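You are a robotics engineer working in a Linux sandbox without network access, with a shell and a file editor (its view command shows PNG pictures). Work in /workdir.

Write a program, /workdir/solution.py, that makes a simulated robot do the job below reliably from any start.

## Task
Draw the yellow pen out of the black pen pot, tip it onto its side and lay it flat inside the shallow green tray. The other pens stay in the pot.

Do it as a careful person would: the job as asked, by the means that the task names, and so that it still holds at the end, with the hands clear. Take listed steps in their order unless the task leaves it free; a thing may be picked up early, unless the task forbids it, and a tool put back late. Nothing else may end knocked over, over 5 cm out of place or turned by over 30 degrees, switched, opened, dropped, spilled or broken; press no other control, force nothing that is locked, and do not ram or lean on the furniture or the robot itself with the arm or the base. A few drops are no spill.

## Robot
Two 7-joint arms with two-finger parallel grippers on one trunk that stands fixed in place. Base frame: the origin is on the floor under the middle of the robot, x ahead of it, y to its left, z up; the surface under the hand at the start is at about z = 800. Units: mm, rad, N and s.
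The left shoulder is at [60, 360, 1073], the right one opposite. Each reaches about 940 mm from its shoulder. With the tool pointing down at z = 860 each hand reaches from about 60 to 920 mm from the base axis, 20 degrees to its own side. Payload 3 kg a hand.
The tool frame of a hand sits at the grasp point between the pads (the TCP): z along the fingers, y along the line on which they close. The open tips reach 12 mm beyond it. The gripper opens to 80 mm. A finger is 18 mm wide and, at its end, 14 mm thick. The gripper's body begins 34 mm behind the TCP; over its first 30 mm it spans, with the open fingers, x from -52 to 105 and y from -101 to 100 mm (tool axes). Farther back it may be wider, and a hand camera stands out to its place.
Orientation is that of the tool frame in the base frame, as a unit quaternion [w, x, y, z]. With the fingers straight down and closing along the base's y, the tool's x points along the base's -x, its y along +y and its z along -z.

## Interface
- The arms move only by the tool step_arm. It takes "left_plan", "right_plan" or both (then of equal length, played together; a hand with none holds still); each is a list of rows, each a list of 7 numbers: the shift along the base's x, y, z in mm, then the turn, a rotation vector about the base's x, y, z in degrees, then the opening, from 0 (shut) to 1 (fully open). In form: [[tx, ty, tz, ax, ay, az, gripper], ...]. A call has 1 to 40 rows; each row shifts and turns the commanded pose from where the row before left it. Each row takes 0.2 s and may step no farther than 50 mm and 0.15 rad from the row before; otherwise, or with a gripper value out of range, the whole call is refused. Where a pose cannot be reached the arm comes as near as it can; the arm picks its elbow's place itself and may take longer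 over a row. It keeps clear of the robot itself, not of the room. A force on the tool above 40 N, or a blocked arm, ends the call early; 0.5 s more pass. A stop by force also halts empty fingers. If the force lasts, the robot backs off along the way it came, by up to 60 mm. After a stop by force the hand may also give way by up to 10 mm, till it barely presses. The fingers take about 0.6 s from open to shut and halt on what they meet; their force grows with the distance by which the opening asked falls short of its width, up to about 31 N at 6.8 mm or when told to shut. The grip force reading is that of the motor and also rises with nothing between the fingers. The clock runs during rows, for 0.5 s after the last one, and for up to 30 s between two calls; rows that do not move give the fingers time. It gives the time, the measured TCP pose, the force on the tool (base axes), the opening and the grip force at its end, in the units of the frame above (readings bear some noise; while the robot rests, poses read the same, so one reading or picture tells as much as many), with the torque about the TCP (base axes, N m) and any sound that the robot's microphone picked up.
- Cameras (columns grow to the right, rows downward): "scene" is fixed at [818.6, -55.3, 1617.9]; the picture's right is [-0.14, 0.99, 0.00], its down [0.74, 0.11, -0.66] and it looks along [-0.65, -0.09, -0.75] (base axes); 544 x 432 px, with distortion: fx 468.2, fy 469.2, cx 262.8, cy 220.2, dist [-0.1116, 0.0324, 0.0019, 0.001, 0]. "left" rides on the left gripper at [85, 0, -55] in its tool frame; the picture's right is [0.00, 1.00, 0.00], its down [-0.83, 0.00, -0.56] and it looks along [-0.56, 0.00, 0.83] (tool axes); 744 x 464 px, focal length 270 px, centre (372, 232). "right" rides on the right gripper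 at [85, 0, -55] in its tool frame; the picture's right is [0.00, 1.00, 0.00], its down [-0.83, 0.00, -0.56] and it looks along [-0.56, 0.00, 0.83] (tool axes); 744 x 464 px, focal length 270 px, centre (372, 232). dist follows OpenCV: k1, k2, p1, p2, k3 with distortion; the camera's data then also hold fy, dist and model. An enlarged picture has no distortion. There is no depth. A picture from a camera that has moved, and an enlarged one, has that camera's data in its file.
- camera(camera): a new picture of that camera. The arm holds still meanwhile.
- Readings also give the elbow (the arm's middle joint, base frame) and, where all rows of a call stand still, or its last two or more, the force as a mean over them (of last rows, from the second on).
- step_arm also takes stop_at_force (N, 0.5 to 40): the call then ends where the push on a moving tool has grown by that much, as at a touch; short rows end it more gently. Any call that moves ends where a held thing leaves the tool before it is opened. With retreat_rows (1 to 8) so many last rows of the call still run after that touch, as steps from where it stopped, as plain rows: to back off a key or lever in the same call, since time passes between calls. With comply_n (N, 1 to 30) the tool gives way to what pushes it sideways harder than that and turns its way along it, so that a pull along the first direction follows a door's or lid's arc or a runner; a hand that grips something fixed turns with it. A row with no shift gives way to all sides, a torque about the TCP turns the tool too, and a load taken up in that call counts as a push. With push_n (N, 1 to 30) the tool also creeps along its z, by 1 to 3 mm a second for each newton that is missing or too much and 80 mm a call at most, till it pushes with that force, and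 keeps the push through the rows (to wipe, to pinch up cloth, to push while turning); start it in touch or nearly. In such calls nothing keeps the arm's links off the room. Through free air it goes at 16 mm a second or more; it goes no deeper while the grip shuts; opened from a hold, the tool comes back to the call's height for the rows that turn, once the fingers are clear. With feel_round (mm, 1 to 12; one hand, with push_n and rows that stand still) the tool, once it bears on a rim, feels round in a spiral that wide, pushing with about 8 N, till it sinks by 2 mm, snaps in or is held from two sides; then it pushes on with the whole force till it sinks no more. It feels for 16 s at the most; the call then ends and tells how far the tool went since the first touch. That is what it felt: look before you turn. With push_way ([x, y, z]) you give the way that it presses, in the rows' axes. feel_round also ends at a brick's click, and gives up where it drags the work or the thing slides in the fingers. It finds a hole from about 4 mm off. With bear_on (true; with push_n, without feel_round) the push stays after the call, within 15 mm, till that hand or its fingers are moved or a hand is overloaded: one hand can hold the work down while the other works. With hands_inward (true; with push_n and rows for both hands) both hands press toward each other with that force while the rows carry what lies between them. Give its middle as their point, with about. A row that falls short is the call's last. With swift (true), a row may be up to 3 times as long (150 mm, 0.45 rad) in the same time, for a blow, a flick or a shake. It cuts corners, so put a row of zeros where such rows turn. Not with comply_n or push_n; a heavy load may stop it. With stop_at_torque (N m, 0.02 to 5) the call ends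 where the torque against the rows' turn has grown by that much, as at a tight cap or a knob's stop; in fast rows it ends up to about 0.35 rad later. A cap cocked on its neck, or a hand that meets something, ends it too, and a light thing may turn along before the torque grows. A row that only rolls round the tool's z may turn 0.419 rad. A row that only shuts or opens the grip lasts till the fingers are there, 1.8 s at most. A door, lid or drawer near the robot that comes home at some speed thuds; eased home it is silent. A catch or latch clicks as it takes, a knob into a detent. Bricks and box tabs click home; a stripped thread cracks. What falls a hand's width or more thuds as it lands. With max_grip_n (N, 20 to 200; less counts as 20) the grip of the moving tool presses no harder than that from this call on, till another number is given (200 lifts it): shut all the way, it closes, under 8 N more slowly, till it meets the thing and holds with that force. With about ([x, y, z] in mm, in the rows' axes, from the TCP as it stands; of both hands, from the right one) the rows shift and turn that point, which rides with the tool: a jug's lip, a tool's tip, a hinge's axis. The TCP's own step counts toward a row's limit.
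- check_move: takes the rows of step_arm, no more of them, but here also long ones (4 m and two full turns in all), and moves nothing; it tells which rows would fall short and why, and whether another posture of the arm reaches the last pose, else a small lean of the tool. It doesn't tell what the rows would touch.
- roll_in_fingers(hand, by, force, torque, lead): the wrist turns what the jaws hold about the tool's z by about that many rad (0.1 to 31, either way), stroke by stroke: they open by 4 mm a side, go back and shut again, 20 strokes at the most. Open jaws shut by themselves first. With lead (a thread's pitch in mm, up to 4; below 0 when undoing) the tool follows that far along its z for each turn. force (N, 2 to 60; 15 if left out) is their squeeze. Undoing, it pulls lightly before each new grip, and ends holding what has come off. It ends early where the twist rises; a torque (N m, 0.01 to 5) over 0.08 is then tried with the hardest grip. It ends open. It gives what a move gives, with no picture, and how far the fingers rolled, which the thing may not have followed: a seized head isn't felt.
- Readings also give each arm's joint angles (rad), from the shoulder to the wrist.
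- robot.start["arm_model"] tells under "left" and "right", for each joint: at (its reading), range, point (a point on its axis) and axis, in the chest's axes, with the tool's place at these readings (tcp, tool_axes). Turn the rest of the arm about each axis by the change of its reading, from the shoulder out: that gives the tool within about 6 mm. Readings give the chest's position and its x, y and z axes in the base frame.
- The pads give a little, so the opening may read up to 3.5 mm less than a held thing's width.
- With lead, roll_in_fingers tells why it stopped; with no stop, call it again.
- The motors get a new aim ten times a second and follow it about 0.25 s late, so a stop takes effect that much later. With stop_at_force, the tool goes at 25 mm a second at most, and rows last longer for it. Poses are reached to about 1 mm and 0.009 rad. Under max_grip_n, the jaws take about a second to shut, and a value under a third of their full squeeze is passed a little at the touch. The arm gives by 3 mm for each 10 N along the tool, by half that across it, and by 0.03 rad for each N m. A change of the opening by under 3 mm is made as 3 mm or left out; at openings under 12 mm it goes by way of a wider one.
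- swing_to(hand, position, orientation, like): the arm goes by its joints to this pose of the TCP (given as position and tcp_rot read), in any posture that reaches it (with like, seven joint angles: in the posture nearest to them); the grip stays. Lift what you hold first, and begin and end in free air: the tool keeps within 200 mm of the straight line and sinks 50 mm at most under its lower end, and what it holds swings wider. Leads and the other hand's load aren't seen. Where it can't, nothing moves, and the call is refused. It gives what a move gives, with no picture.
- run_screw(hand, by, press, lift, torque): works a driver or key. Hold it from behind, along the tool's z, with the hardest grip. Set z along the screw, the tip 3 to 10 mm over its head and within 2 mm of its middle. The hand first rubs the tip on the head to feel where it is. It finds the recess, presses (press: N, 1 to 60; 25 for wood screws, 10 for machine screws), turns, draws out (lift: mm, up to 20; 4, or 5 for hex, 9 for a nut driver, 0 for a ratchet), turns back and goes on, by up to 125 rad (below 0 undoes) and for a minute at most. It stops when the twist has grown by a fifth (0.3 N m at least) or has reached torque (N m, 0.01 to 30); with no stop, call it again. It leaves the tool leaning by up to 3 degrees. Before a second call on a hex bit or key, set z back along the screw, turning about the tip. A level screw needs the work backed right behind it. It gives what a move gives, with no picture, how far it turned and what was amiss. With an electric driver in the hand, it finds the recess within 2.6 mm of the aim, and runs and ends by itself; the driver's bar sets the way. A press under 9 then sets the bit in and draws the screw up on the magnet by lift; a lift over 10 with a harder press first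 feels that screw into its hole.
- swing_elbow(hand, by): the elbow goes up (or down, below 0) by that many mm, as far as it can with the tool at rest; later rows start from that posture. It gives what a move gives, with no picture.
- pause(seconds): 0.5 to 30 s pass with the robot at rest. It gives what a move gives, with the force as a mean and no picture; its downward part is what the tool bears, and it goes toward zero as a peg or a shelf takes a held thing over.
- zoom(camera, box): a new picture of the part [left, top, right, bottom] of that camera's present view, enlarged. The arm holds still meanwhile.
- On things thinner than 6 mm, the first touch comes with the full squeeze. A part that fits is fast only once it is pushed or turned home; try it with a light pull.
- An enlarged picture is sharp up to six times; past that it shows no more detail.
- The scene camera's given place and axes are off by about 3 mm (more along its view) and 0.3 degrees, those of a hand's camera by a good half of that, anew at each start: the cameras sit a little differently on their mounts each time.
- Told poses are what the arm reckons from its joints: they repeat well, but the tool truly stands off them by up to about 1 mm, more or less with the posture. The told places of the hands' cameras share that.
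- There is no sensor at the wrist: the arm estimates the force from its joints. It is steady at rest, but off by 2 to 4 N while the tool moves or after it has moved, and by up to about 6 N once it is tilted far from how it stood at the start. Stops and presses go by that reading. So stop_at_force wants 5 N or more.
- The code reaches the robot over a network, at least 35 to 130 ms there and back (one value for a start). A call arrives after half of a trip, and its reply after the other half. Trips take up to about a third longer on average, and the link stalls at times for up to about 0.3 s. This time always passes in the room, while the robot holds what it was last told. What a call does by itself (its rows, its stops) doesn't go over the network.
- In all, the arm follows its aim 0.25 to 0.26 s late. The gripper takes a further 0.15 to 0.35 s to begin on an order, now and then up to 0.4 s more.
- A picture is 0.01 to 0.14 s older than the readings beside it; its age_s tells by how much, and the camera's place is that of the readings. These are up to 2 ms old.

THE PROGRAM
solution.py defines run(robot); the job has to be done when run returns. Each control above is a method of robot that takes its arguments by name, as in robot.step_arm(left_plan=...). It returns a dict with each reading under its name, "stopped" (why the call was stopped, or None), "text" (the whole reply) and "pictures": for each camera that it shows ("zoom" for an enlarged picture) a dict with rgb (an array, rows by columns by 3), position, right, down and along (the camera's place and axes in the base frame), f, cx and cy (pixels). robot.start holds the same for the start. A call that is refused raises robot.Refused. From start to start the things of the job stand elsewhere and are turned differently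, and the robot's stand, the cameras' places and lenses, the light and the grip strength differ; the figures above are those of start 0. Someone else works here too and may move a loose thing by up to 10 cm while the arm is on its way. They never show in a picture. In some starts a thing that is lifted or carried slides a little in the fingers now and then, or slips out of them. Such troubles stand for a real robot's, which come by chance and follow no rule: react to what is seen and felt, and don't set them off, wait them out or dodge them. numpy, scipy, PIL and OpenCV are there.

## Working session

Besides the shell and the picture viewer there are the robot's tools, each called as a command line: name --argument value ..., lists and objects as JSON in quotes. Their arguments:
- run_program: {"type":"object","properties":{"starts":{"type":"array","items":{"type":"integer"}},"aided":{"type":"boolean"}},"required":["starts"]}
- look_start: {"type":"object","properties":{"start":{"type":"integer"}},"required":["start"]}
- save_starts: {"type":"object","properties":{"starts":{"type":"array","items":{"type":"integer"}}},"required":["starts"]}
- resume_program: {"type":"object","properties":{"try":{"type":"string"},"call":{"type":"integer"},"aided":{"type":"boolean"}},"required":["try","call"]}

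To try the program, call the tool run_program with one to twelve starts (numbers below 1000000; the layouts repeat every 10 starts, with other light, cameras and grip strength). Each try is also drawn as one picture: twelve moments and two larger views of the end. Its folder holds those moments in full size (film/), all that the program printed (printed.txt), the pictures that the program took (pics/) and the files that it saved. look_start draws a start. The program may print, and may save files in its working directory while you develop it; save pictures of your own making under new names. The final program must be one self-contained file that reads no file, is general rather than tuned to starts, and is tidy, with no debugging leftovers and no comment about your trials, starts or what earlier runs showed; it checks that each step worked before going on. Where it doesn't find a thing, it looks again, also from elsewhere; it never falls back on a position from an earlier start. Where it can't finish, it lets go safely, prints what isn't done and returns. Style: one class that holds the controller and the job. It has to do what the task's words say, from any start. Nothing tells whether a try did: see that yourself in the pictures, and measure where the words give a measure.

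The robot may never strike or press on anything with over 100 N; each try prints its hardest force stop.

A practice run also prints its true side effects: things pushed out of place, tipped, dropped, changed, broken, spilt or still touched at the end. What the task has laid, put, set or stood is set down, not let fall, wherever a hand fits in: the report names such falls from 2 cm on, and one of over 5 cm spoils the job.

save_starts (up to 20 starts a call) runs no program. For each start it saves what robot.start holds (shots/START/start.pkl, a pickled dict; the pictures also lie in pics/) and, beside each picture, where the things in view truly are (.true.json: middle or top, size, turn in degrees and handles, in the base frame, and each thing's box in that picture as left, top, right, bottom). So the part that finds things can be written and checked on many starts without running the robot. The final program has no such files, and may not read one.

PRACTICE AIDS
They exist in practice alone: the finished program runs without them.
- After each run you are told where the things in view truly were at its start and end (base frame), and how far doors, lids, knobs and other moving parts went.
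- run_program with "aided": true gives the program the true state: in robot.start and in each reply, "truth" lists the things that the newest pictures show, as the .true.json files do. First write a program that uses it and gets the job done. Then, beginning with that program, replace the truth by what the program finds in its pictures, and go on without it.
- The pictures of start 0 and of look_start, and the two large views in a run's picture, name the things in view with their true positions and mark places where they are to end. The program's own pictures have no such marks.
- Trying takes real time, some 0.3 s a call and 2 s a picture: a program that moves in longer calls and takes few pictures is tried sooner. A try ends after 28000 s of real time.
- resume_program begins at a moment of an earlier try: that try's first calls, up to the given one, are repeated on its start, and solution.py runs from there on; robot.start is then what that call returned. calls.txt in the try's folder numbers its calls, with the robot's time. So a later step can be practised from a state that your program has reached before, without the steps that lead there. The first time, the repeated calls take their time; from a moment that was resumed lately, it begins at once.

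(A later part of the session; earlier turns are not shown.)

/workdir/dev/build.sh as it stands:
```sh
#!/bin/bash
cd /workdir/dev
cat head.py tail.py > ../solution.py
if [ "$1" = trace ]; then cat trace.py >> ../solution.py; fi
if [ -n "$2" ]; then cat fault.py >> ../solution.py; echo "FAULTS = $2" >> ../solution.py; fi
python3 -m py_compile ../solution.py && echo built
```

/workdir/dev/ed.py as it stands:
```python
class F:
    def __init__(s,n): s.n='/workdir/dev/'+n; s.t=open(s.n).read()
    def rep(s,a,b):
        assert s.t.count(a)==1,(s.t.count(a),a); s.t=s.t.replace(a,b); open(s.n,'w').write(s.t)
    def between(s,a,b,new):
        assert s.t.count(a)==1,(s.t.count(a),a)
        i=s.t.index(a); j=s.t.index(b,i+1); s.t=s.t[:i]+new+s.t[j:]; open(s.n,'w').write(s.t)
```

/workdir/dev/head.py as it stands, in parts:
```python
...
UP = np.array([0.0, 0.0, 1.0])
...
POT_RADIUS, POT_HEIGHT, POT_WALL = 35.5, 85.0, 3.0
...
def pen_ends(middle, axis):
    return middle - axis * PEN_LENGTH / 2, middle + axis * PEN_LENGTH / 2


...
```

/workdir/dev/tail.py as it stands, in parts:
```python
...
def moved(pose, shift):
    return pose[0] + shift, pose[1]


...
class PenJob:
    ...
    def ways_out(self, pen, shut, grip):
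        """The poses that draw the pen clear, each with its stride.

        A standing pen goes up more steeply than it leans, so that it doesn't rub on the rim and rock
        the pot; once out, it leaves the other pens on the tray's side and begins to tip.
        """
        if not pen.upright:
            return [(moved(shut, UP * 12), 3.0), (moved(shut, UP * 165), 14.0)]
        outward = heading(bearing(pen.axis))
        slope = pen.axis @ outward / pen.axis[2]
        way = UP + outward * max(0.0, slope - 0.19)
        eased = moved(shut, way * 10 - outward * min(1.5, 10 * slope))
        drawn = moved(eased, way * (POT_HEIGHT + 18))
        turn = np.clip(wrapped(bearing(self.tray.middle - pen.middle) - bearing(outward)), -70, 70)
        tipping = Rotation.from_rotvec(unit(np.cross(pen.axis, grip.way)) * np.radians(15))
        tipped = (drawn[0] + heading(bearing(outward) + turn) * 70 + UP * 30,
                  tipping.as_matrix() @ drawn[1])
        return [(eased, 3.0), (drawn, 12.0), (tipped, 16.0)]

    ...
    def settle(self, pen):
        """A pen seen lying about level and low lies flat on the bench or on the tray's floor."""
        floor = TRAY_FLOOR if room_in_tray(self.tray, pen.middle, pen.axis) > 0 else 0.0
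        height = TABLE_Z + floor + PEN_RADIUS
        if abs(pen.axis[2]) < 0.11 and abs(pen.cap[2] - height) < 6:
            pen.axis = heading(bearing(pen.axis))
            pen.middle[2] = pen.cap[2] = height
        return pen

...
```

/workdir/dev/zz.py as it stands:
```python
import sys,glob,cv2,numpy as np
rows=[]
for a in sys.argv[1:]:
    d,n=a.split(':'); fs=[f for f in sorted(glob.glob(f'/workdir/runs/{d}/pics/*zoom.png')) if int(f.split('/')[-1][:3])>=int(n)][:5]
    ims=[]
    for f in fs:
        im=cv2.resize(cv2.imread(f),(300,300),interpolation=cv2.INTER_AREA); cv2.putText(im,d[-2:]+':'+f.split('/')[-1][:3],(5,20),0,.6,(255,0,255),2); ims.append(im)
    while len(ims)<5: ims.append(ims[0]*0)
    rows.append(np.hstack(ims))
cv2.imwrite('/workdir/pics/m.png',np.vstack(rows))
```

```bash
cd /workdir; for s in 18 13 2; do echo == $s; awk '/left the fingers/{f=1} f' runs/013_start$s/trace.txt | grep -E '>> |TRUE|PRINT|heard| w (0|[0-9]|1[0-9])\.' | cut -c1-170 | head -24;  done; python3 dev/zz.py 013_start18:40 013_start13:40 013_start2:40
```

```text
== 18
PRINT Setback: the pen has left the fingers.
     TRUE gel pen [([480.0, 121.0, 859.0], -21.0, 32)]
  >> inspect ([480.5, 120.9, 866.8], [-0.3, 0.4, 0.87], 3, ['orange', 'red', 'green'], [451.4, 172.3, 800.0])
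  >> plan_place ([354.0, -116.0, 804.0], 90, 1)
  >> plan_grip (162, 47.5, 32, 1)
75 r 111.4 [467.0, 138.3, 910.4] w 10.1 q [-1.8 -0.9  2.4  1.3  0.8  1.7 -2.3]  
76 r 112.9 [466.3, 140.9, 921.2] w 10.1 q [-1.8 -0.9  2.3  1.3  0.8  1.7 -2.3]  
77 r 115.6 [441.4, 174.1, 1022.2] w 10.1 q [-1.8 -0.9  2.3  1.1  0.8  1.9 -2.1]  
78 r 117.2 [374.0, 153.7, 1054.0] w 10.1 q [-1.4 -0.6  2.2  1.5  0.5  1.6 -2.1]  
  >> plan_place ([354.0, -116.0, 804.0], 90, 1)
80 r 121.8 [354.2, -66.5, 951.8] w 10.1 q [-0.7 -0.6  1.5  2.4  0.3  1.1 -1. ]  
     TRUE gel pen [([354.0, -117.0, 931.0], -129.0, 75)]
  >> tray_below ([351.0, -112.0, 800.0], 90)
  >> plan_place ([351.0, -112.0, 804.0], 90, 1)
83 r 123.2 [351.3, -63.3, 951.3] w 10.1 q [-0.7 -0.6  1.5  2.4  0.3  1.2 -1. ]  
84 r 131.2 [350.8, -68.9, 853.5] w 10.1 q [-1.  -0.6  1.9  2.4  0.4  0.9 -1. ]  
     TRUE gel pen [([350.0, -120.0, 833.0], -129.0, 75)]
86 r 133.6 [351.5, -62.7, 823.1] w 10.1 q [-1.1 -0.7  2.   2.4  0.4  0.9 -1. ]  
     TRUE gel pen [([351.0, -115.0, 809.0], -178.0, 90)]
  >> inspect ([350.6, -111.7, 809.5], [0.0, 1.0, -0.0], 2, ['orange', 'red', 'green'], [451.4, 172.3, 800.0])
PRINT The yellow pen lies flat in the green tray.
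== 13
PRINT Setback: the pen has left the fingers.
     TRUE gel pen [([508.0, 35.0, 805.0], 29.0, 90)]
  >> inspect ([508.2, 33.0, 813.4], [-0.64, 0.77, -0.02], 3, ['orange', 'red', 'green'], [449.7, 121.8, 800.0])
  >> plan_place ([406.1, -410.8, 804.0], 175, 1)
  >> plan_grip (-180, 0, 32.0, 1)
73 r 107.6 [508.6, 34.1, 823.2] w 0.0 q [-1.5 -0.9  2.2  2.   1.   0.9 -2.1]  
PRINT Setback: the fingers did not get the pen.
     TRUE gel pen [([509.0, 35.0, 805.0], 38.0, 90)]
  >> inspect ([508.9, 33.3, 813.7], [-0.65, 0.76, -0.01], 3, ['orange', 'red', 'green'], [449.7, 121.8, 800.0])
  >> plan_place ([411.6, -410.9, 804.0], 174, 1)
  >> plan_grip (-180, 0, 46.0, 1)
108 r 166.3 [509.1, 34.5, 813.7] w 8.8 q [-1.6 -0.8  2.3  2.   0.9  0.8 -2.8]  
109 r 167.7 [510.1, 35.2, 825.7] w 8.8 q [-1.6 -0.8  2.3  2.   0.8  0.8 -2.8]  
110 r 170.5 [509.4, 34.7, 978.2] w 8.8 q [-1.4 -0.5  2.   2.   0.6  1.  -2.6]  
  >> plan_place ([411.6, -410.9, 804.0], 174, 1)
112 r 175.6 [411.4, -410.7, 948.4] w 8.8 q [-0.8 -0.5  0.7  2.8  0.5  0.8 -3.5]  
     TRUE gel pen [([412.0, -412.0, 940.0], -93.0, 90)]
  >> tray_below ([407.7, -409.4, 800.0], 174)
  >> plan_place ([407.7, -409.4, 804.0], 174, 1)
115 r 176.9 [408.0, -409.6, 949.1] w 8.8 q [-0.8 -0.5  0.7  2.8  0.5  0.8 -3.5]  
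116 r 183.1 [407.6, -409.5, 836.9] w 8.8 q [-1.  -0.   0.9  2.9  0.1  0.3 -3.3]  
     TRUE gel pen [([408.0, -410.0, 829.0], -95.0, 90)]
118 r 184.9 [407.8, -409.3, 818.5] w 8.8 q [-1.   0.1  0.8  2.9 -0.3  0.2 -3. ]  
     TRUE gel pen [([408.0, -410.0, 809.0], -93.0, 90)]
== 2
PRINT Setback: the pen has left the fingers.
     TRUE gel pen [([468.0, 41.0, 805.0], 46.0, 90)]
  >> inspect ([462.4, 36.5, 814.0], [-0.81, 0.49, 0.33], 2, ['orange', 'red', 'green'], [400.1, 121.8, 800.0])
  >> plan_place ([402.0, -71.3, 804.0], 177, 1)
  >> plan_grip (-180, 18, 32.0, 1)
76 r 111.7 [451.2, 43.9, 827.5] w 0.0 q [-0.2  0.8  0.9  2.1 -0.4  0.7 -1.6]  
PRINT Setback: the fingers did not get the pen.
  >> inspect ([468.4, 39.3, 811.0], [-0.72, 0.7, -0.01], 3, ['orange', 'red', 'green'], [400.1, 121.8, 800.0])
  >> plan_place ([402.1, -71.4, 804.0], 177, 1)
  >> plan_grip (-180, 0, 32.0, 1)
111 r 168.2 [468.9, 40.1, 812.8] w 8.6 q [-1.6 -0.7  2.4  2.1  0.8  0.7 -2.1]  
112 r 169.8 [469.0, 39.4, 825.5] w 8.6 q [-1.6 -0.7  2.4  2.1  0.7  0.7 -2.1]  
113 r 172.6 [469.3, 40.6, 978.4] w 8.6 q [-1.3 -0.4  2.   2.1  0.4  0.9 -1.9]  
  >> plan_place ([402.1, -71.4, 804.0], 177, 1)
115 r 175.0 [401.8, -71.6, 949.3] w 8.6 q [-1.3  0.3  1.9  2.5 -0.4  0.8 -2.1]  
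     TRUE gel pen [([400.0, -71.0, 942.0], 87.0, 90)]
  >> tray_below ([404.9, -69.8, 800.0], 177)
  >> plan_place ([404.9, -69.8, 804.0], 177, 1)
118 r 176.3 [404.7, -69.6, 948.2] w 8.6 q [-1.2  0.3  1.9  2.5 -0.4  0.7 -2.1]  
119 r 182.5 [404.6, -69.6, 837.3] w 8.6 q [-1.4 -0.3  2.2  2.5  0.6  0.5 -2.8]  
     TRUE gel pen [([403.0, -70.0, 830.0], 87.0, 90)]
121 r 184.2 [405.2, -70.0, 819.2] w 8.6 q [-1.5 -0.4  2.3  2.5  0.7  0.5 -2.9]  
     TRUE gel pen [([404.0, -67.0, 809.0], 87.0, 90)]
  >> inspect ([405.1, -66.1, 804.3], [-1.0, 0.03, 0.03], 2, ['orange', 'red', 'green'], [400.1, 121.8, 800.0])
```

View /workdir/pics/m.png

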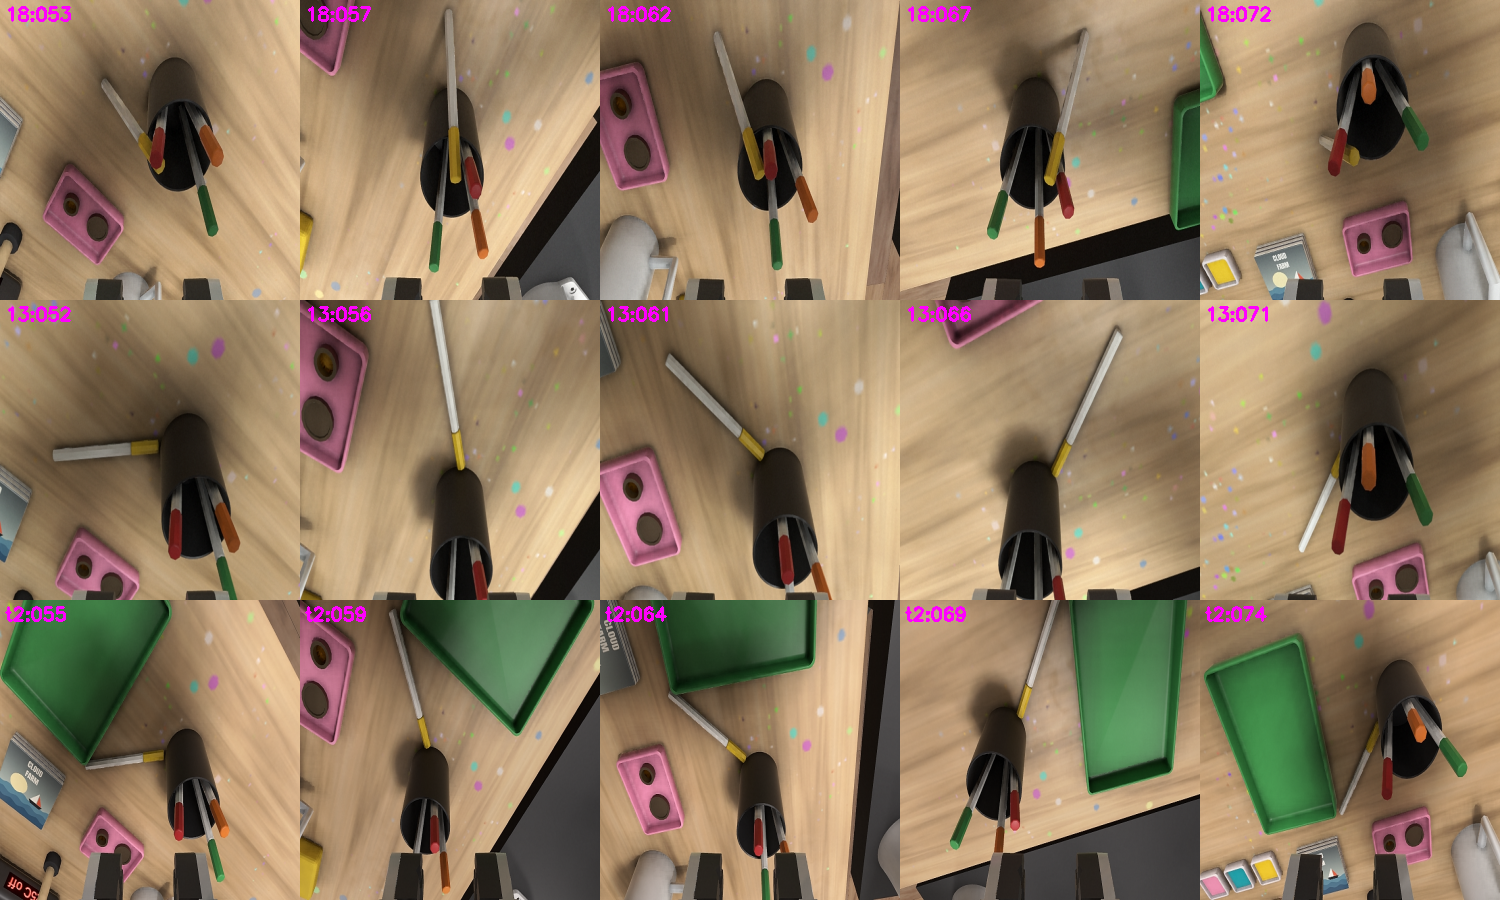

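```bash
cd /workdir/dev; python3 - <<'E'
from ed import F
f=F('tail.py')
f.rep('''        """The poses that draw the pen clear, each with its stride.

        A standing pen goes up more steeply than it leans, so that it doesn't rub on the rim and rock
        the pot; once out, it leaves the other pens on the tray's side and begins to tip.
        """
        if not pen.upright:
            return [(moved(shut, UP * 12), 3.0), (moved(shut, UP * 165), 14.0)]
''','''        """The poses that draw the pen clear, each with its stride.

        A pen in the pot goes up more steeply than it leans, so that it doesn't rub on the rim and
        rock the pot; once out, it leaves the other pens on the tray's side and begins to tip.
        Any other pen goes straight up.
        """
        foot = pen_ends(pen.middle, pen.axis)[0]
        if not pen.upright or np.linalg.norm((foot - self.pot)[:2]) > POT_RADIUS + 12:
            return [(moved(shut, UP * 12), 3.0), (moved(shut, UP * 165), 14.0)]
''')
f.rep('abs(pen.cap[2] - height) < 6:','abs(pen.cap[2] - height) < 10:')
E
./build.sh trace '[("pot",(60,-50)),("pot",(-25,15)),("pot",(8,6)),("tray",(40,-85,20)),("tray",(-25,20,-10)),("droop",24)]'
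```

```text
built
```

run_program --starts '[0,1,3,4,5,6,8,9]' --aided true

```text
start 0: the program ran to its end; ended at 78 s after 54 calls; force stops 0; side effects: none; picture: runs/014_start0/film.png
truly, at the start (base frame, mm): gel pen middle [425.0, 120.0, 871.0], turned 0.0 degrees; key tray middle [339.0, -332.0, 812.0], turned -107.0 degrees; gel pen middle [400.0, 95.0, 871.0], turned -90.0 degrees; gel pen middle [375.0, 120.0, 871.0], turned 180.0 degrees; gel pen middle [400.0, 146.0, 871.0], turned 90.0 degrees; pen pot middle [400.0, 120.0, 843.0], turned 90.0 degrees; ring middle [590.0, 75.0, 808.0], turned 90.0 degrees; jewellery dish middle [590.0, 100.0, 809.0], turned 90.0 degrees; medal middle [590.0, 125.0, 806.0], turned 90.0 degrees; resin mould middle [570.0, -320.0, 807.0], turned 90.0 degrees; transfer coaster middle [600.0, -70.0, 815.0], turned 90.0 degrees; art board middle [600.0, -440.0, 812.0], turned 90.0 degrees; transfer coaster middle [600.0, -70.0, 809.0], turned 90.0 degrees; art board middle [600.0, -440.0, 807.0], turned 90.0 degrees; transfer coaster middle [600.0, -70.0, 803.0], turned 90.0 degrees; art board middle [600.0, -440.0, 802.0], turned 90.0 degrees
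truly, at the end (base frame, mm): gel pen middle [341.0, -331.0, 809.0], turned -19.0 degrees; key tray middle [338.0, -337.0, 812.0], turned -107.0 degrees; gel pen middle [401.0, 95.0, 871.0], turned -90.0 degrees; gel pen middle [375.0, 121.0, 871.0], turned -180.0 degrees; gel pen middle [400.0, 146.0, 871.0], turned 90.0 degrees; pen pot middle [400.0, 120.0, 843.0], turned 90.0 degrees; ring middle [590.0, 75.0, 808.0], turned 90.0 degrees; jewellery dish middle [590.0, 100.0, 809.0], turned 90.0 degrees; medal middle [590.0, 125.0, 806.0], turned 90.0 degrees; water jug middle [626.0, 240.0, 865.0], turned -180.0 degrees; transfer coaster middle [600.0, -70.0, 815.0], turned 90.0 degrees; transfer coaster middle [600.0, -70.0, 809.0], turned 90.0 degrees; transfer coaster middle [600.0, -70.0, 803.0], turned 90.0 degrees; foam dauber middle [700.0, 20.0, 842.0], turned 90.0 degrees; sponge middle [570.0, 380.0, 815.0]; resin mould middle [570.0, -190.0, 807.0], turned 90.0 degrees
truly, parts that move: glue gun switch turns from 0 (shut) to 50 (open) degrees: 0 at the start, 0 to 0 on the way, 0 at the end
FAULT droop 24
The yellow pen lies flat in the green tray.

start 1: the program ran to its end; ended at 77 s after 55 calls; force stops 0; side effects: none; picture: runs/014_start1/film.png
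truly, at the start (base frame, mm): gel pen middle [425.0, 120.0, 871.0], turned 0.0 degrees; key tray middle [346.0, -58.0, 812.0], turned 176.0 degrees; paint dish middle [710.0, -130.0, 807.0], turned 90.0 degrees; heat press switch middle [750.0, -95.0, 825.0], turned to -0.0 degrees (shut 0.0, open 50.0); wooden plaque middle [690.0, -260.0, 809.0], turned 90.0 degrees; transfer coaster middle [600.0, -70.0, 815.0], turned 90.0 degrees; resin mould middle [570.0, -190.0, 807.0], turned 90.0 degrees; transfer coaster middle [600.0, -70.0, 809.0], turned 90.0 degrees; transfer coaster middle [600.0, -70.0, 803.0], turned 90.0 degrees; resin mould middle [570.0, -255.0, 807.0], turned 90.0 degrees; uv curing lamp timer dial middle [900.0, -300.0, 959.0], turned to 0.0 degrees (shut 0.0, open 150.0); uv curing lamp start button middle [834.0, -360.0, 912.0], slid to -0.0 (shut 0.0, open 2.0); foam dauber middle [700.0, 20.0, 842.0], turned 90.0 degrees; resin mould middle [570.0, -320.0, 807.0], turned 90.0 degrees; water jug middle [626.0, 240.0, 865.0], turned -180.0 degrees; gel pen middle [400.0, 145.0, 871.0], turned 90.0 degrees
truly, at the end (base frame, mm): gel pen middle [348.0, -56.0, 809.0], turned -96.0 degrees; key tray middle [343.0, -58.0, 812.0], turned 176.0 degrees; gel pen middle [400.0, 95.0, 871.0], turned -90.0 degrees; gel pen middle [375.0, 120.0, 871.0], turned 180.0 degrees; gel pen middle [400.0, 145.0, 871.0], turned 90.0 degrees; pen pot middle [400.0, 120.0, 843.0], turned 90.0 degrees; ring middle [590.0, 75.0, 808.0], turned 90.0 degrees; jewellery dish middle [590.0, 100.0, 809.0], turned 90.0 degrees; medal middle [590.0, 125.0, 806.0], turned 90.0 degrees; water jug middle [626.0, 240.0, 865.0], turned -180.0 degrees; transfer coaster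 middle [600.0, -70.0, 815.0], turned 90.0 degrees; transfer coaster middle [600.0, -70.0, 809.0], turned 90.0 degrees; transfer coaster middle [600.0, -70.0, 803.0], turned 90.0 degrees; foam dauber middle [700.0, 20.0, 842.0], turned 90.0 degrees; sponge middle [570.0, 380.0, 815.0]; resin mould middle [570.0, -190.0, 807.0], turned 90.0 degrees
truly, parts that move: heat press switch turns from 0 (shut) to 50 (open) degrees: -0 at the start, -0 to -0 on the way, -0 at the end; uv curing lamp timer dial turns from 0 (shut) to 150 (open) degrees: 0 at the start, 0 to 0 on the way, 0 at the end; uv curing lamp start button slides from 0 (shut) to 2 (open) mm: -0 at the start, -0 to -0 on the way, -0 at the end; glue gun switch turns from 0 (shut) to 50 (open) degrees: 0 at the start, 0 to 0 on the way, 0 at the end
FAULT droop 24
The yellow pen lies flat in the green tray.

start 3: the program ran to its end; ended at 123 s after 86 calls; force stops 0; side effects: none; picture: runs/014_start3/film.png
truly, at the start (base frame, mm): gel pen middle [475.0, 120.0, 871.0], turned 0.0 degrees; key tray middle [404.0, -412.0, 812.0], turned 174.0 degrees; gel pen middle [450.0, 95.0, 871.0], turned -90.0 degrees; gel pen middle [425.0, 120.0, 871.0], turned 180.0 degrees; gel pen middle [450.0, 146.0, 871.0], turned 90.0 degrees; pen pot middle [450.0, 120.0, 843.0], turned 90.0 degrees; ring middle [640.0, 75.0, 808.0], turned 90.0 degrees; jewellery dish middle [640.0, 100.0, 809.0], turned 90.0 degrees; medal middle [640.0, 125.0, 806.0], turned 90.0 degrees; water jug middle [676.0, 240.0, 865.0], turned -180.0 degrees; transfer coaster middle [650.0, -70.0, 815.0], turned 90.0 degrees; transfer coaster middle [650.0, -70.0, 809.0], turned 90.0 degrees; resin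 mould middle [620.0, -320.0, 807.0], turned 90.0 degrees; transfer coaster middle [650.0, -70.0, 803.0], turned 90.0 degrees; resin mould middle [620.0, -255.0, 807.0], turned 90.0 degrees; art board middle [650.0, -440.0, 812.0], turned 90.0 degrees
truly, at the end (base frame, mm): gel pen middle [404.0, -412.0, 809.0], turned -96.0 degrees; key tray middle [404.0, -412.0, 812.0], turned 174.0 degrees; gel pen middle [450.0, 95.0, 871.0], turned -90.0 degrees; gel pen middle [425.0, 120.0, 871.0], turned 180.0 degrees; gel pen middle [450.0, 146.0, 871.0], turned 90.0 degrees; pen pot middle [450.0, 120.0, 843.0], turned 90.0 degrees; ring middle [640.0, 75.0, 808.0], turned 90.0 degrees; jewellery dish middle [640.0, 100.0, 809.0], turned 90.0 degrees; medal middle [640.0, 125.0, 806.0], turned 90.0 degrees; water jug middle [676.0, 240.0, 865.0], turned -180.0 degrees; transfer coaster middle [650.0, -70.0, 815.0], turned 90.0 degrees; transfer coaster middle [650.0, -70.0, 809.0], turned 90.0 degrees; transfer coaster middle [650.0, -70.0, 803.0], turned 90.0 degrees; foam dauber middle [750.0, 20.0, 842.0], turned 90.0 degrees; resin mould middle [620.0, -190.0, 807.0], turned 90.0 degrees; sponge middle [620.0, 380.0, 815.0]
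truly, parts that move: heat press switch turns from 0 (shut) to 50 (open) degrees: -0 at the start, -0 to -0 on the way, -0 at the end
FAULT pot (60, -50)
Setback: the right hand fell short: out of reach.
The yellow pen lies flat in the green tray.

start 4: the program ran to its end; ended at 78 s after 57 calls; force stops 0; side effects: none; picture: runs/014_start4/film.png
truly, at the start (base frame, mm): gel pen middle [475.0, 120.0, 871.0], turned 0.0 degrees; key tray middle [381.0, -215.0, 812.0], turned 8.0 degrees; water jug middle [676.0, 240.0, 865.0], turned -180.0 degrees; gel pen middle [450.0, 146.0, 871.0], turned 90.0 degrees; gel pen middle [450.0, 95.0, 871.0], turned -90.0 degrees; medal middle [640.0, 125.0, 806.0], turned 90.0 degrees; resin mould middle [620.0, -255.0, 807.0], turned 90.0 degrees; jewellery dish middle [640.0, 100.0, 809.0], turned 90.0 degrees; ring middle [640.0, 75.0, 808.0], turned 90.0 degrees; resin mould middle [620.0, -320.0, 807.0], turned 90.0 degrees; gel pen middle [425.0, 120.0, 871.0], turned 180.0 degrees; resin mould middle [620.0, -190.0, 807.0], turned 90.0 degrees; foam dauber middle [750.0, 20.0, 842.0], turned 90.0 degrees; pen pot middle [450.0, 120.0, 843.0], turned 90.0 degrees; wooden plaque middle [740.0, -260.0, 809.0], turned 90.0 degrees; art board middle [650.0, -440.0, 812.0], turned 90.0 degrees
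truly, at the end (base frame, mm): gel pen middle [382.0, -212.0, 809.0], turned -83.0 degrees; key tray middle [381.0, -215.0, 812.0], turned 8.0 degrees; gel pen middle [450.0, 95.0, 871.0], turned -90.0 degrees; gel pen middle [425.0, 120.0, 871.0], turned 180.0 degrees; gel pen middle [450.0, 146.0, 871.0], turned 90.0 degrees; pen pot middle [450.0, 120.0, 843.0], turned 90.0 degrees; ring middle [640.0, 75.0, 808.0], turned 90.0 degrees; jewellery dish middle [640.0, 100.0, 809.0], turned 90.0 degrees; medal middle [640.0, 125.0, 806.0], turned 90.0 degrees; water jug middle [676.0, 240.0, 865.0], turned -180.0 degrees; transfer coaster middle [650.0, -70.0, 815.0], turned 90.0 degrees; transfer coaster middle [650.0, -70.0, 809.0], turned 90.0 degrees; transfer coaster middle [650.0, -70.0, 803.0], turned 90.0 degrees; foam dauber middle [750.0, 20.0, 842.0], turned 90.0 degrees; resin mould middle [620.0, -190.0, 807.0], turned 90.0 degrees; sponge middle [620.0, 380.0, 815.0]
FAULT tray (-25, 20, -10)
The yellow pen lies flat in the green tray.

start 5: the program ran to its end; ended at 78 s after 55 calls; force stops 0; side effects: none; picture: runs/014_start5/film.png
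truly, at the start (base frame, mm): gel pen middle [375.0, 120.0, 871.0], turned 0.0 degrees; key tray middle [341.0, -294.0, 812.0], turned 146.0 degrees; gel pen middle [350.0, 95.0, 871.0], turned -90.0 degrees; gel pen middle [325.0, 120.0, 871.0], turned 180.0 degrees; gel pen middle [350.0, 145.0, 871.0], turned 90.0 degrees; pen pot middle [350.0, 120.0, 843.0], turned 90.0 degrees; resin mould middle [520.0, -320.0, 807.0], turned 90.0 degrees; art board middle [550.0, -440.0, 812.0], turned 90.0 degrees; art board middle [550.0, -440.0, 807.0], turned 90.0 degrees; ring middle [540.0, 75.0, 808.0], turned 90.0 degrees; resin mould middle [520.0, -255.0, 807.0], turned 90.0 degrees; art board middle [550.0, -440.0, 802.0], turned 90.0 degrees; jewellery dish middle [540.0, 100.0, 809.0], turned 90.0 degrees; medal middle [540.0, 125.0, 806.0], turned 90.0 degrees; uv curing lamp start button middle [784.0, -360.0, 912.0], slid to -0.0 (shut 0.0, open 2.0); transfer coaster middle [550.0, -70.0, 815.0], turned 90.0 degrees
truly, at the end (base frame, mm): gel pen middle [342.0, -295.0, 809.0], turned -127.0 degrees; key tray middle [340.0, -293.0, 812.0], turned 146.0 degrees; gel pen middle [350.0, 95.0, 871.0], turned -90.0 degrees; gel pen middle [325.0, 120.0, 871.0], turned 180.0 degrees; gel pen middle [350.0, 145.0, 871.0], turned 90.0 degrees; pen pot middle [350.0, 120.0, 843.0], turned 90.0 degrees; ring middle [540.0, 75.0, 808.0], turned 90.0 degrees; jewellery dish middle [540.0, 100.0, 809.0], turned 90.0 degrees; medal middle [540.0, 125.0, 806.0], turned 90.0 degrees; water jug middle [576.0, 240.0, 865.0], turned -180.0 degrees; transfer coaster middle [550.0, -70.0, 815.0], turned 90.0 degrees; transfer coaster middle [550.0, -70.0, 809.0],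 turned 90.0 degrees; transfer coaster middle [550.0, -70.0, 803.0], turned 90.0 degrees; foam dauber middle [650.0, 20.0, 842.0], turned 90.0 degrees; glue gun switch middle [546.0, 760.0, 930.0], turned to 0.0 degrees (shut 0.0, open 50.0); badge blank middle [500.0, 530.0, 802.0], turned -90.0 degrees
truly, parts that move: uv curing lamp start button slides from 0 (shut) to 2 (open) mm: -0 at the start, -0 to -0 on the way, -0 at the end; glue gun switch turns from 0 (shut) to 50 (open) degrees: 0 at the start, 0 to 0 on the way, 0 at the end
FAULT droop 24
The yellow pen lies flat in the green tray.

start 6: the program ran to its end; ended at 80 s after 57 calls; force stops 0; side effects: none; picture: runs/014_start6/film.png
truly, at the start (base frame, mm): gel pen middle [425.0, 70.0, 871.0], turned 0.0 degrees; key tray middle [429.0, -174.0, 812.0], turned 81.0 degrees; water jug middle [626.0, 190.0, 865.0], turned -180.0 degrees; gel pen middle [400.0, 95.0, 871.0], turned 90.0 degrees; gel pen middle [400.0, 45.0, 871.0], turned -90.0 degrees; gel pen middle [375.0, 70.0, 871.0], turned 180.0 degrees; medal middle [590.0, 75.0, 806.0], turned 90.0 degrees; sponge middle [570.0, 330.0, 815.0]; pen pot middle [400.0, 70.0, 843.0], turned 90.0 degrees; resin mould middle [570.0, -305.0, 807.0], turned 90.0 degrees; jewellery dish middle [590.0, 50.0, 809.0], turned 90.0 degrees; resin mould middle [570.0, -370.0, 807.0], turned 90.0 degrees; resin mould middle [570.0, -240.0, 807.0], turned 90.0 degrees; ring middle [590.0, 25.0, 808.0], turned 90.0 degrees; wooden plaque middle [690.0, -310.0, 809.0], turned 90.0 degrees; settled paint pot middle [720.0, 350.0, 823.0], turned 94.0 degrees
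truly, at the end (base frame, mm): gel pen middle [432.0, -170.0, 809.0], turned -10.0 degrees; key tray middle [429.0, -174.0, 812.0], turned 81.0 degrees; gel pen middle [400.0, 45.0, 871.0], turned -90.0 degrees; gel pen middle [375.0, 70.0, 871.0], turned 180.0 degrees; gel pen middle [400.0, 95.0, 871.0], turned 90.0 degrees; pen pot middle [400.0, 70.0, 843.0], turned 90.0 degrees; ring middle [590.0, 25.0, 808.0], turned 90.0 degrees; jewellery dish middle [590.0, 50.0, 809.0], turned 90.0 degrees; medal middle [590.0, 75.0, 806.0], turned 90.0 degrees; water jug middle [626.0, 190.0, 865.0], turned -180.0 degrees; transfer coaster middle [600.0, -120.0, 815.0], turned 90.0 degrees; transfer coaster middle [600.0, -120.0, 809.0], turned 90.0 degrees; transfer coaster middle [600.0, -120.0, 803.0], turned 90.0 degrees; foam dauber middle [700.0, -30.0, 842.0], turned 90.0 degrees; glue gun switch middle [596.0, 710.0, 930.0], turned to 0.0 degrees (shut 0.0, open 50.0); resin mould middle [570.0, -240.0, 807.0], turned 90.0 degrees
truly, parts that move: glue gun switch turns from 0 (shut) to 50 (open) degrees: 0 at the start, 0 to 0 on the way, 0 at the end; glue gun trigger slides from 0 (shut) to 11 (open) mm: -0 at the start, -0 to -0 on the way, -0 at the end; heat press switch turns from 0 (shut) to 50 (open) degrees: -0 at the start, -0 to -0 on the way, -0 at the end
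FAULT tray (-25, 20, -10)
The yellow pen lies flat in the green tray.

start 8: the program ran to its end; ended at 122 s after 88 calls; force stops 0; side effects: none; picture: runs/014_start8/film.png
truly, at the start (base frame, mm): gel pen middle [475.0, 170.0, 871.0], turned 0.0 degrees; key tray middle [350.0, -116.0, 812.0], turned 90.0 degrees; gel pen middle [450.0, 195.0, 871.0], turned 90.0 degrees; gel pen middle [425.0, 170.0, 871.0], turned 180.0 degrees; gel pen middle [450.0, 145.0, 871.0], turned -90.0 degrees; resin mould middle [620.0, -205.0, 807.0], turned 90.0 degrees; resin mould middle [620.0, -270.0, 807.0], turned 90.0 degrees; water jug middle [676.0, 290.0, 865.0], turned -180.0 degrees; resin mould middle [620.0, -140.0, 807.0], turned 90.0 degrees; pen pot middle [450.0, 170.0, 843.0], turned 90.0 degrees; sponge middle [620.0, 430.0, 815.0]; art board middle [650.0, -390.0, 812.0], turned 90.0 degrees; wooden plaque middle [740.0, -210.0, 809.0], turned 90.0 degrees; art board middle [650.0, -390.0, 807.0], turned 90.0 degrees; transfer coaster middle [650.0, -20.0, 815.0], turned 90.0 degrees; medal middle [640.0, 175.0, 806.0], turned 90.0 degrees
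truly, at the end (base frame, mm): gel pen middle [353.0, -115.0, 809.0], turned -1.0 degrees; key tray middle [350.0, -116.0, 812.0], turned 90.0 degrees; gel pen middle [450.0, 145.0, 871.0], turned -90.0 degrees; gel pen middle [425.0, 170.0, 871.0], turned 180.0 degrees; gel pen middle [450.0, 195.0, 871.0], turned 90.0 degrees; pen pot middle [450.0, 170.0, 843.0], turned 90.0 degrees; ring middle [640.0, 125.0, 808.0], turned 90.0 degrees; jewellery dish middle [640.0, 150.0, 809.0], turned 90.0 degrees; medal middle [640.0, 175.0, 806.0], turned 90.0 degrees; water jug middle [676.0, 290.0, 865.0], turned -180.0 degrees; transfer coaster middle [650.0, -20.0, 815.0], turned 90.0 degrees; transfer coaster middle [650.0, -20.0, 809.0], turned 90.0 degrees; transfer coaster middle [650.0, -20.0, 803.0], turned 90.0 degrees; foam dauber middle [750.0, 70.0, 842.0], turned 90.0 degrees; sponge middle [620.0, 430.0, 815.0]; resin mould middle [620.0, -140.0, 807.0], turned 90.0 degrees
truly, parts that move: heat press switch turns from 0 (shut) to 50 (open) degrees: -0 at the start, -0 to -0 on the way, -0 at the end
FAULT pot (60, -50)
Setback: the pen is no longer where it was.
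The yellow pen lies flat in the green tray.

start 9: the program ran to its end; ended at 76 s after 57 calls; force stops 0; side effects: none; picture: runs/014_start9/film.png
truly, at the start (base frame, mm): gel pen middle [375.0, 120.0, 871.0], turned 0.0 degrees; key tray middle [278.0, -133.0, 812.0], turned -80.0 degrees; water jug middle [576.0, 240.0, 865.0], turned -180.0 degrees; ultrasonic cleaner lid middle [865.0, 220.0, 908.0], turned to -0.0 degrees (shut 0.0, open 95.0); ultrasonic cleaner power button middle [770.0, 187.0, 824.0], slid to -0.0 (shut 0.0, open 2.0); medal middle [540.0, 125.0, 806.0], turned 90.0 degrees; resin mould middle [520.0, -255.0, 807.0], turned 90.0 degrees; foam dauber middle [650.0, 20.0, 842.0], turned 90.0 degrees; resin mould middle [520.0, -320.0, 807.0], turned 90.0 degrees; jewellery dish middle [540.0, 100.0, 809.0], turned 90.0 degrees; resin mould middle [520.0, -190.0, 807.0], turned 90.0 degrees; ring middle [540.0, 75.0, 808.0], turned 90.0 degrees; wooden plaque middle [640.0, -260.0, 809.0], turned 90.0 degrees; ultrasonic cleaner middle [865.0, 220.0, 852.0], turned -90.0 degrees; settled paint pot middle [670.0, 400.0, 823.0], turned 94.0 degrees; uv curing lamp start button middle [784.0, -360.0, 912.0], slid to -0.0 (shut 0.0, open 2.0)
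truly, at the end (base frame, mm): gel pen middle [279.0, -131.0, 809.0], turned 7.0 degrees; key tray middle [278.0, -133.0, 812.0], turned -80.0 degrees; gel pen middle [350.0, 95.0, 871.0], turned -90.0 degrees; gel pen middle [325.0, 120.0, 871.0], turned 180.0 degrees; gel pen middle [350.0, 146.0, 871.0], turned 90.0 degrees; pen pot middle [350.0, 120.0, 843.0], turned 90.0 degrees; ring middle [540.0, 75.0, 808.0], turned 90.0 degrees; jewellery dish middle [540.0, 100.0, 809.0], turned 90.0 degrees; medal middle [540.0, 125.0, 806.0], turned 90.0 degrees; water jug middle [576.0, 240.0, 865.0], turned -180.0 degrees; transfer coaster middle [550.0, -70.0, 815.0], turned 90.0 degrees; transfer coaster middle [550.0, -70.0, 809.0], turned 90.0 degrees; transfer coaster middle [550.0, -70.0, 803.0], turned 90.0 degrees; foam dauber middle [650.0, 20.0, 842.0], turned 90.0 degrees; glue gun switch middle [546.0, 760.0, 930.0], turned to 0.0 degrees (shut 0.0, open 50.0); badge blank middle [500.0, 530.0, 802.0], turned -90.0 degrees
truly, parts that move: ultrasonic cleaner lid turns from 0 (shut) to 95 (open) degrees: -0 at the start, -0 to -0 on the way, -0 at the end; ultrasonic cleaner power button slides from 0 (shut) to 2 (open) mm: -0 at the start, -0 to -0 on the way, -0 at the end; uv curing lamp start button slides from 0 (shut) to 2 (open) mm: -0 at the start, -0 to -0 on the way, -0 at the end; glue gun switch turns from 0 (shut) to 50 (open) degrees: 0 at the start, 0 to 0 on the way, 0 at the end
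FAULT tray (40, -85, 20)
The yellow pen lies flat in the green tray.
```

```bash
cd /workdir/dev; ./build.sh; awk 'length>100{print FILENAME": "FNR": "length": "$0}' head.py tail.py; python3 -m pyflakes ../solution.py 2>&1 | head; wc -l ../solution.py; python3 - <<'E'
import re,ast
t=open('/workdir/solution.py').read()
names=set()
for n in ast.walk(ast.parse(t)):
    if isinstance(n,(ast.FunctionDef,ast.ClassDef)): names.add(n.name)
    if isinstance(n,ast.Name) and isinstance(n.ctx,ast.Store): names.add(n.id)
    if isinstance(n,ast.Attribute) and isinstance(n.ctx,ast.Store): names.add(n.attr)
print([n for n in names if len(re.findall(r'\b'+n+r'\b',t))<2])
E
```

```text
built
head.py: 208: 101:         return [((project(patch.picture, body) @ ways.T).max(axis=0) - extent) * scale + ways @ shift
tail.py: 161: 101:         """Ease the hands to their poses, by stride mm a row on average, and check they got there."""
tail.py: 269: 103:         One that has slipped or been missed is looked at from every side, and so is what lies round it.
tail.py: 350: 102:                       for angle in range(0, 360, 15) for height in np.linspace(10, POT_HEIGHT - 3, 5)]
tail.py: 367: 103:         shut = foot + axis * (PEN_LENGTH / 2 + grip.along * grip.sense) - axes[:, 2] * grip.depth, axes
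tail.py: 374: 101:         Steeper ones serve for a pen that lies slantwise in the pot; the tray's floor then levels it.
tail.py: 382: 108:                 range(-180, 180, 6), ((1, 60), (1, 48), (1, 36), (-1, 115), (-1, 128)), (32, 22), (20, 12)):
tail.py: 400: 103:                                 cost=0.06 * (abs(along) + abs(skew)) + 0.2 * (abs(lean) + 32 - opening)
tail.py: 453: 102:             if any(steps_needed(self.hand, pose, legs[-1], 40.0, 0.08) == 1 for pose in out_of_reach):
tail.py: 472: 101:             axes = tool_axes(unit(way + UP * np.tan(np.radians(dip))), -UP, laying_slant(grip.slant))
tail.py: 478: 101:             roll = abs(swing_and_twist(self.hand, axes)[3] - swing_and_twist(self.hand, start[1])[3])
tail.py: 501: 101:         return [moved(low, UP * HOVER), moved(arc[0], UP * (low[0][2] + HOVER - arc[0][0][2])), *arc]
tail.py: 508: 102:         pens = np.vstack([np.linspace(*pen_ends([0.0, 0.0, grip.depth] - axis * grip.along, axis), 10)
tail.py: 533: 103:         """The yellow patch where the cap is thought to be; None if it may be hidden or out of view."""
tail.py: 616: 102:                 place = self.plan_place(self.grip, SimpleNamespace(middle=here + shift, yaw=0.0), 0.0)
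python3.13: No module named pyflakes
1043 ../solution.py
['__init__']
```

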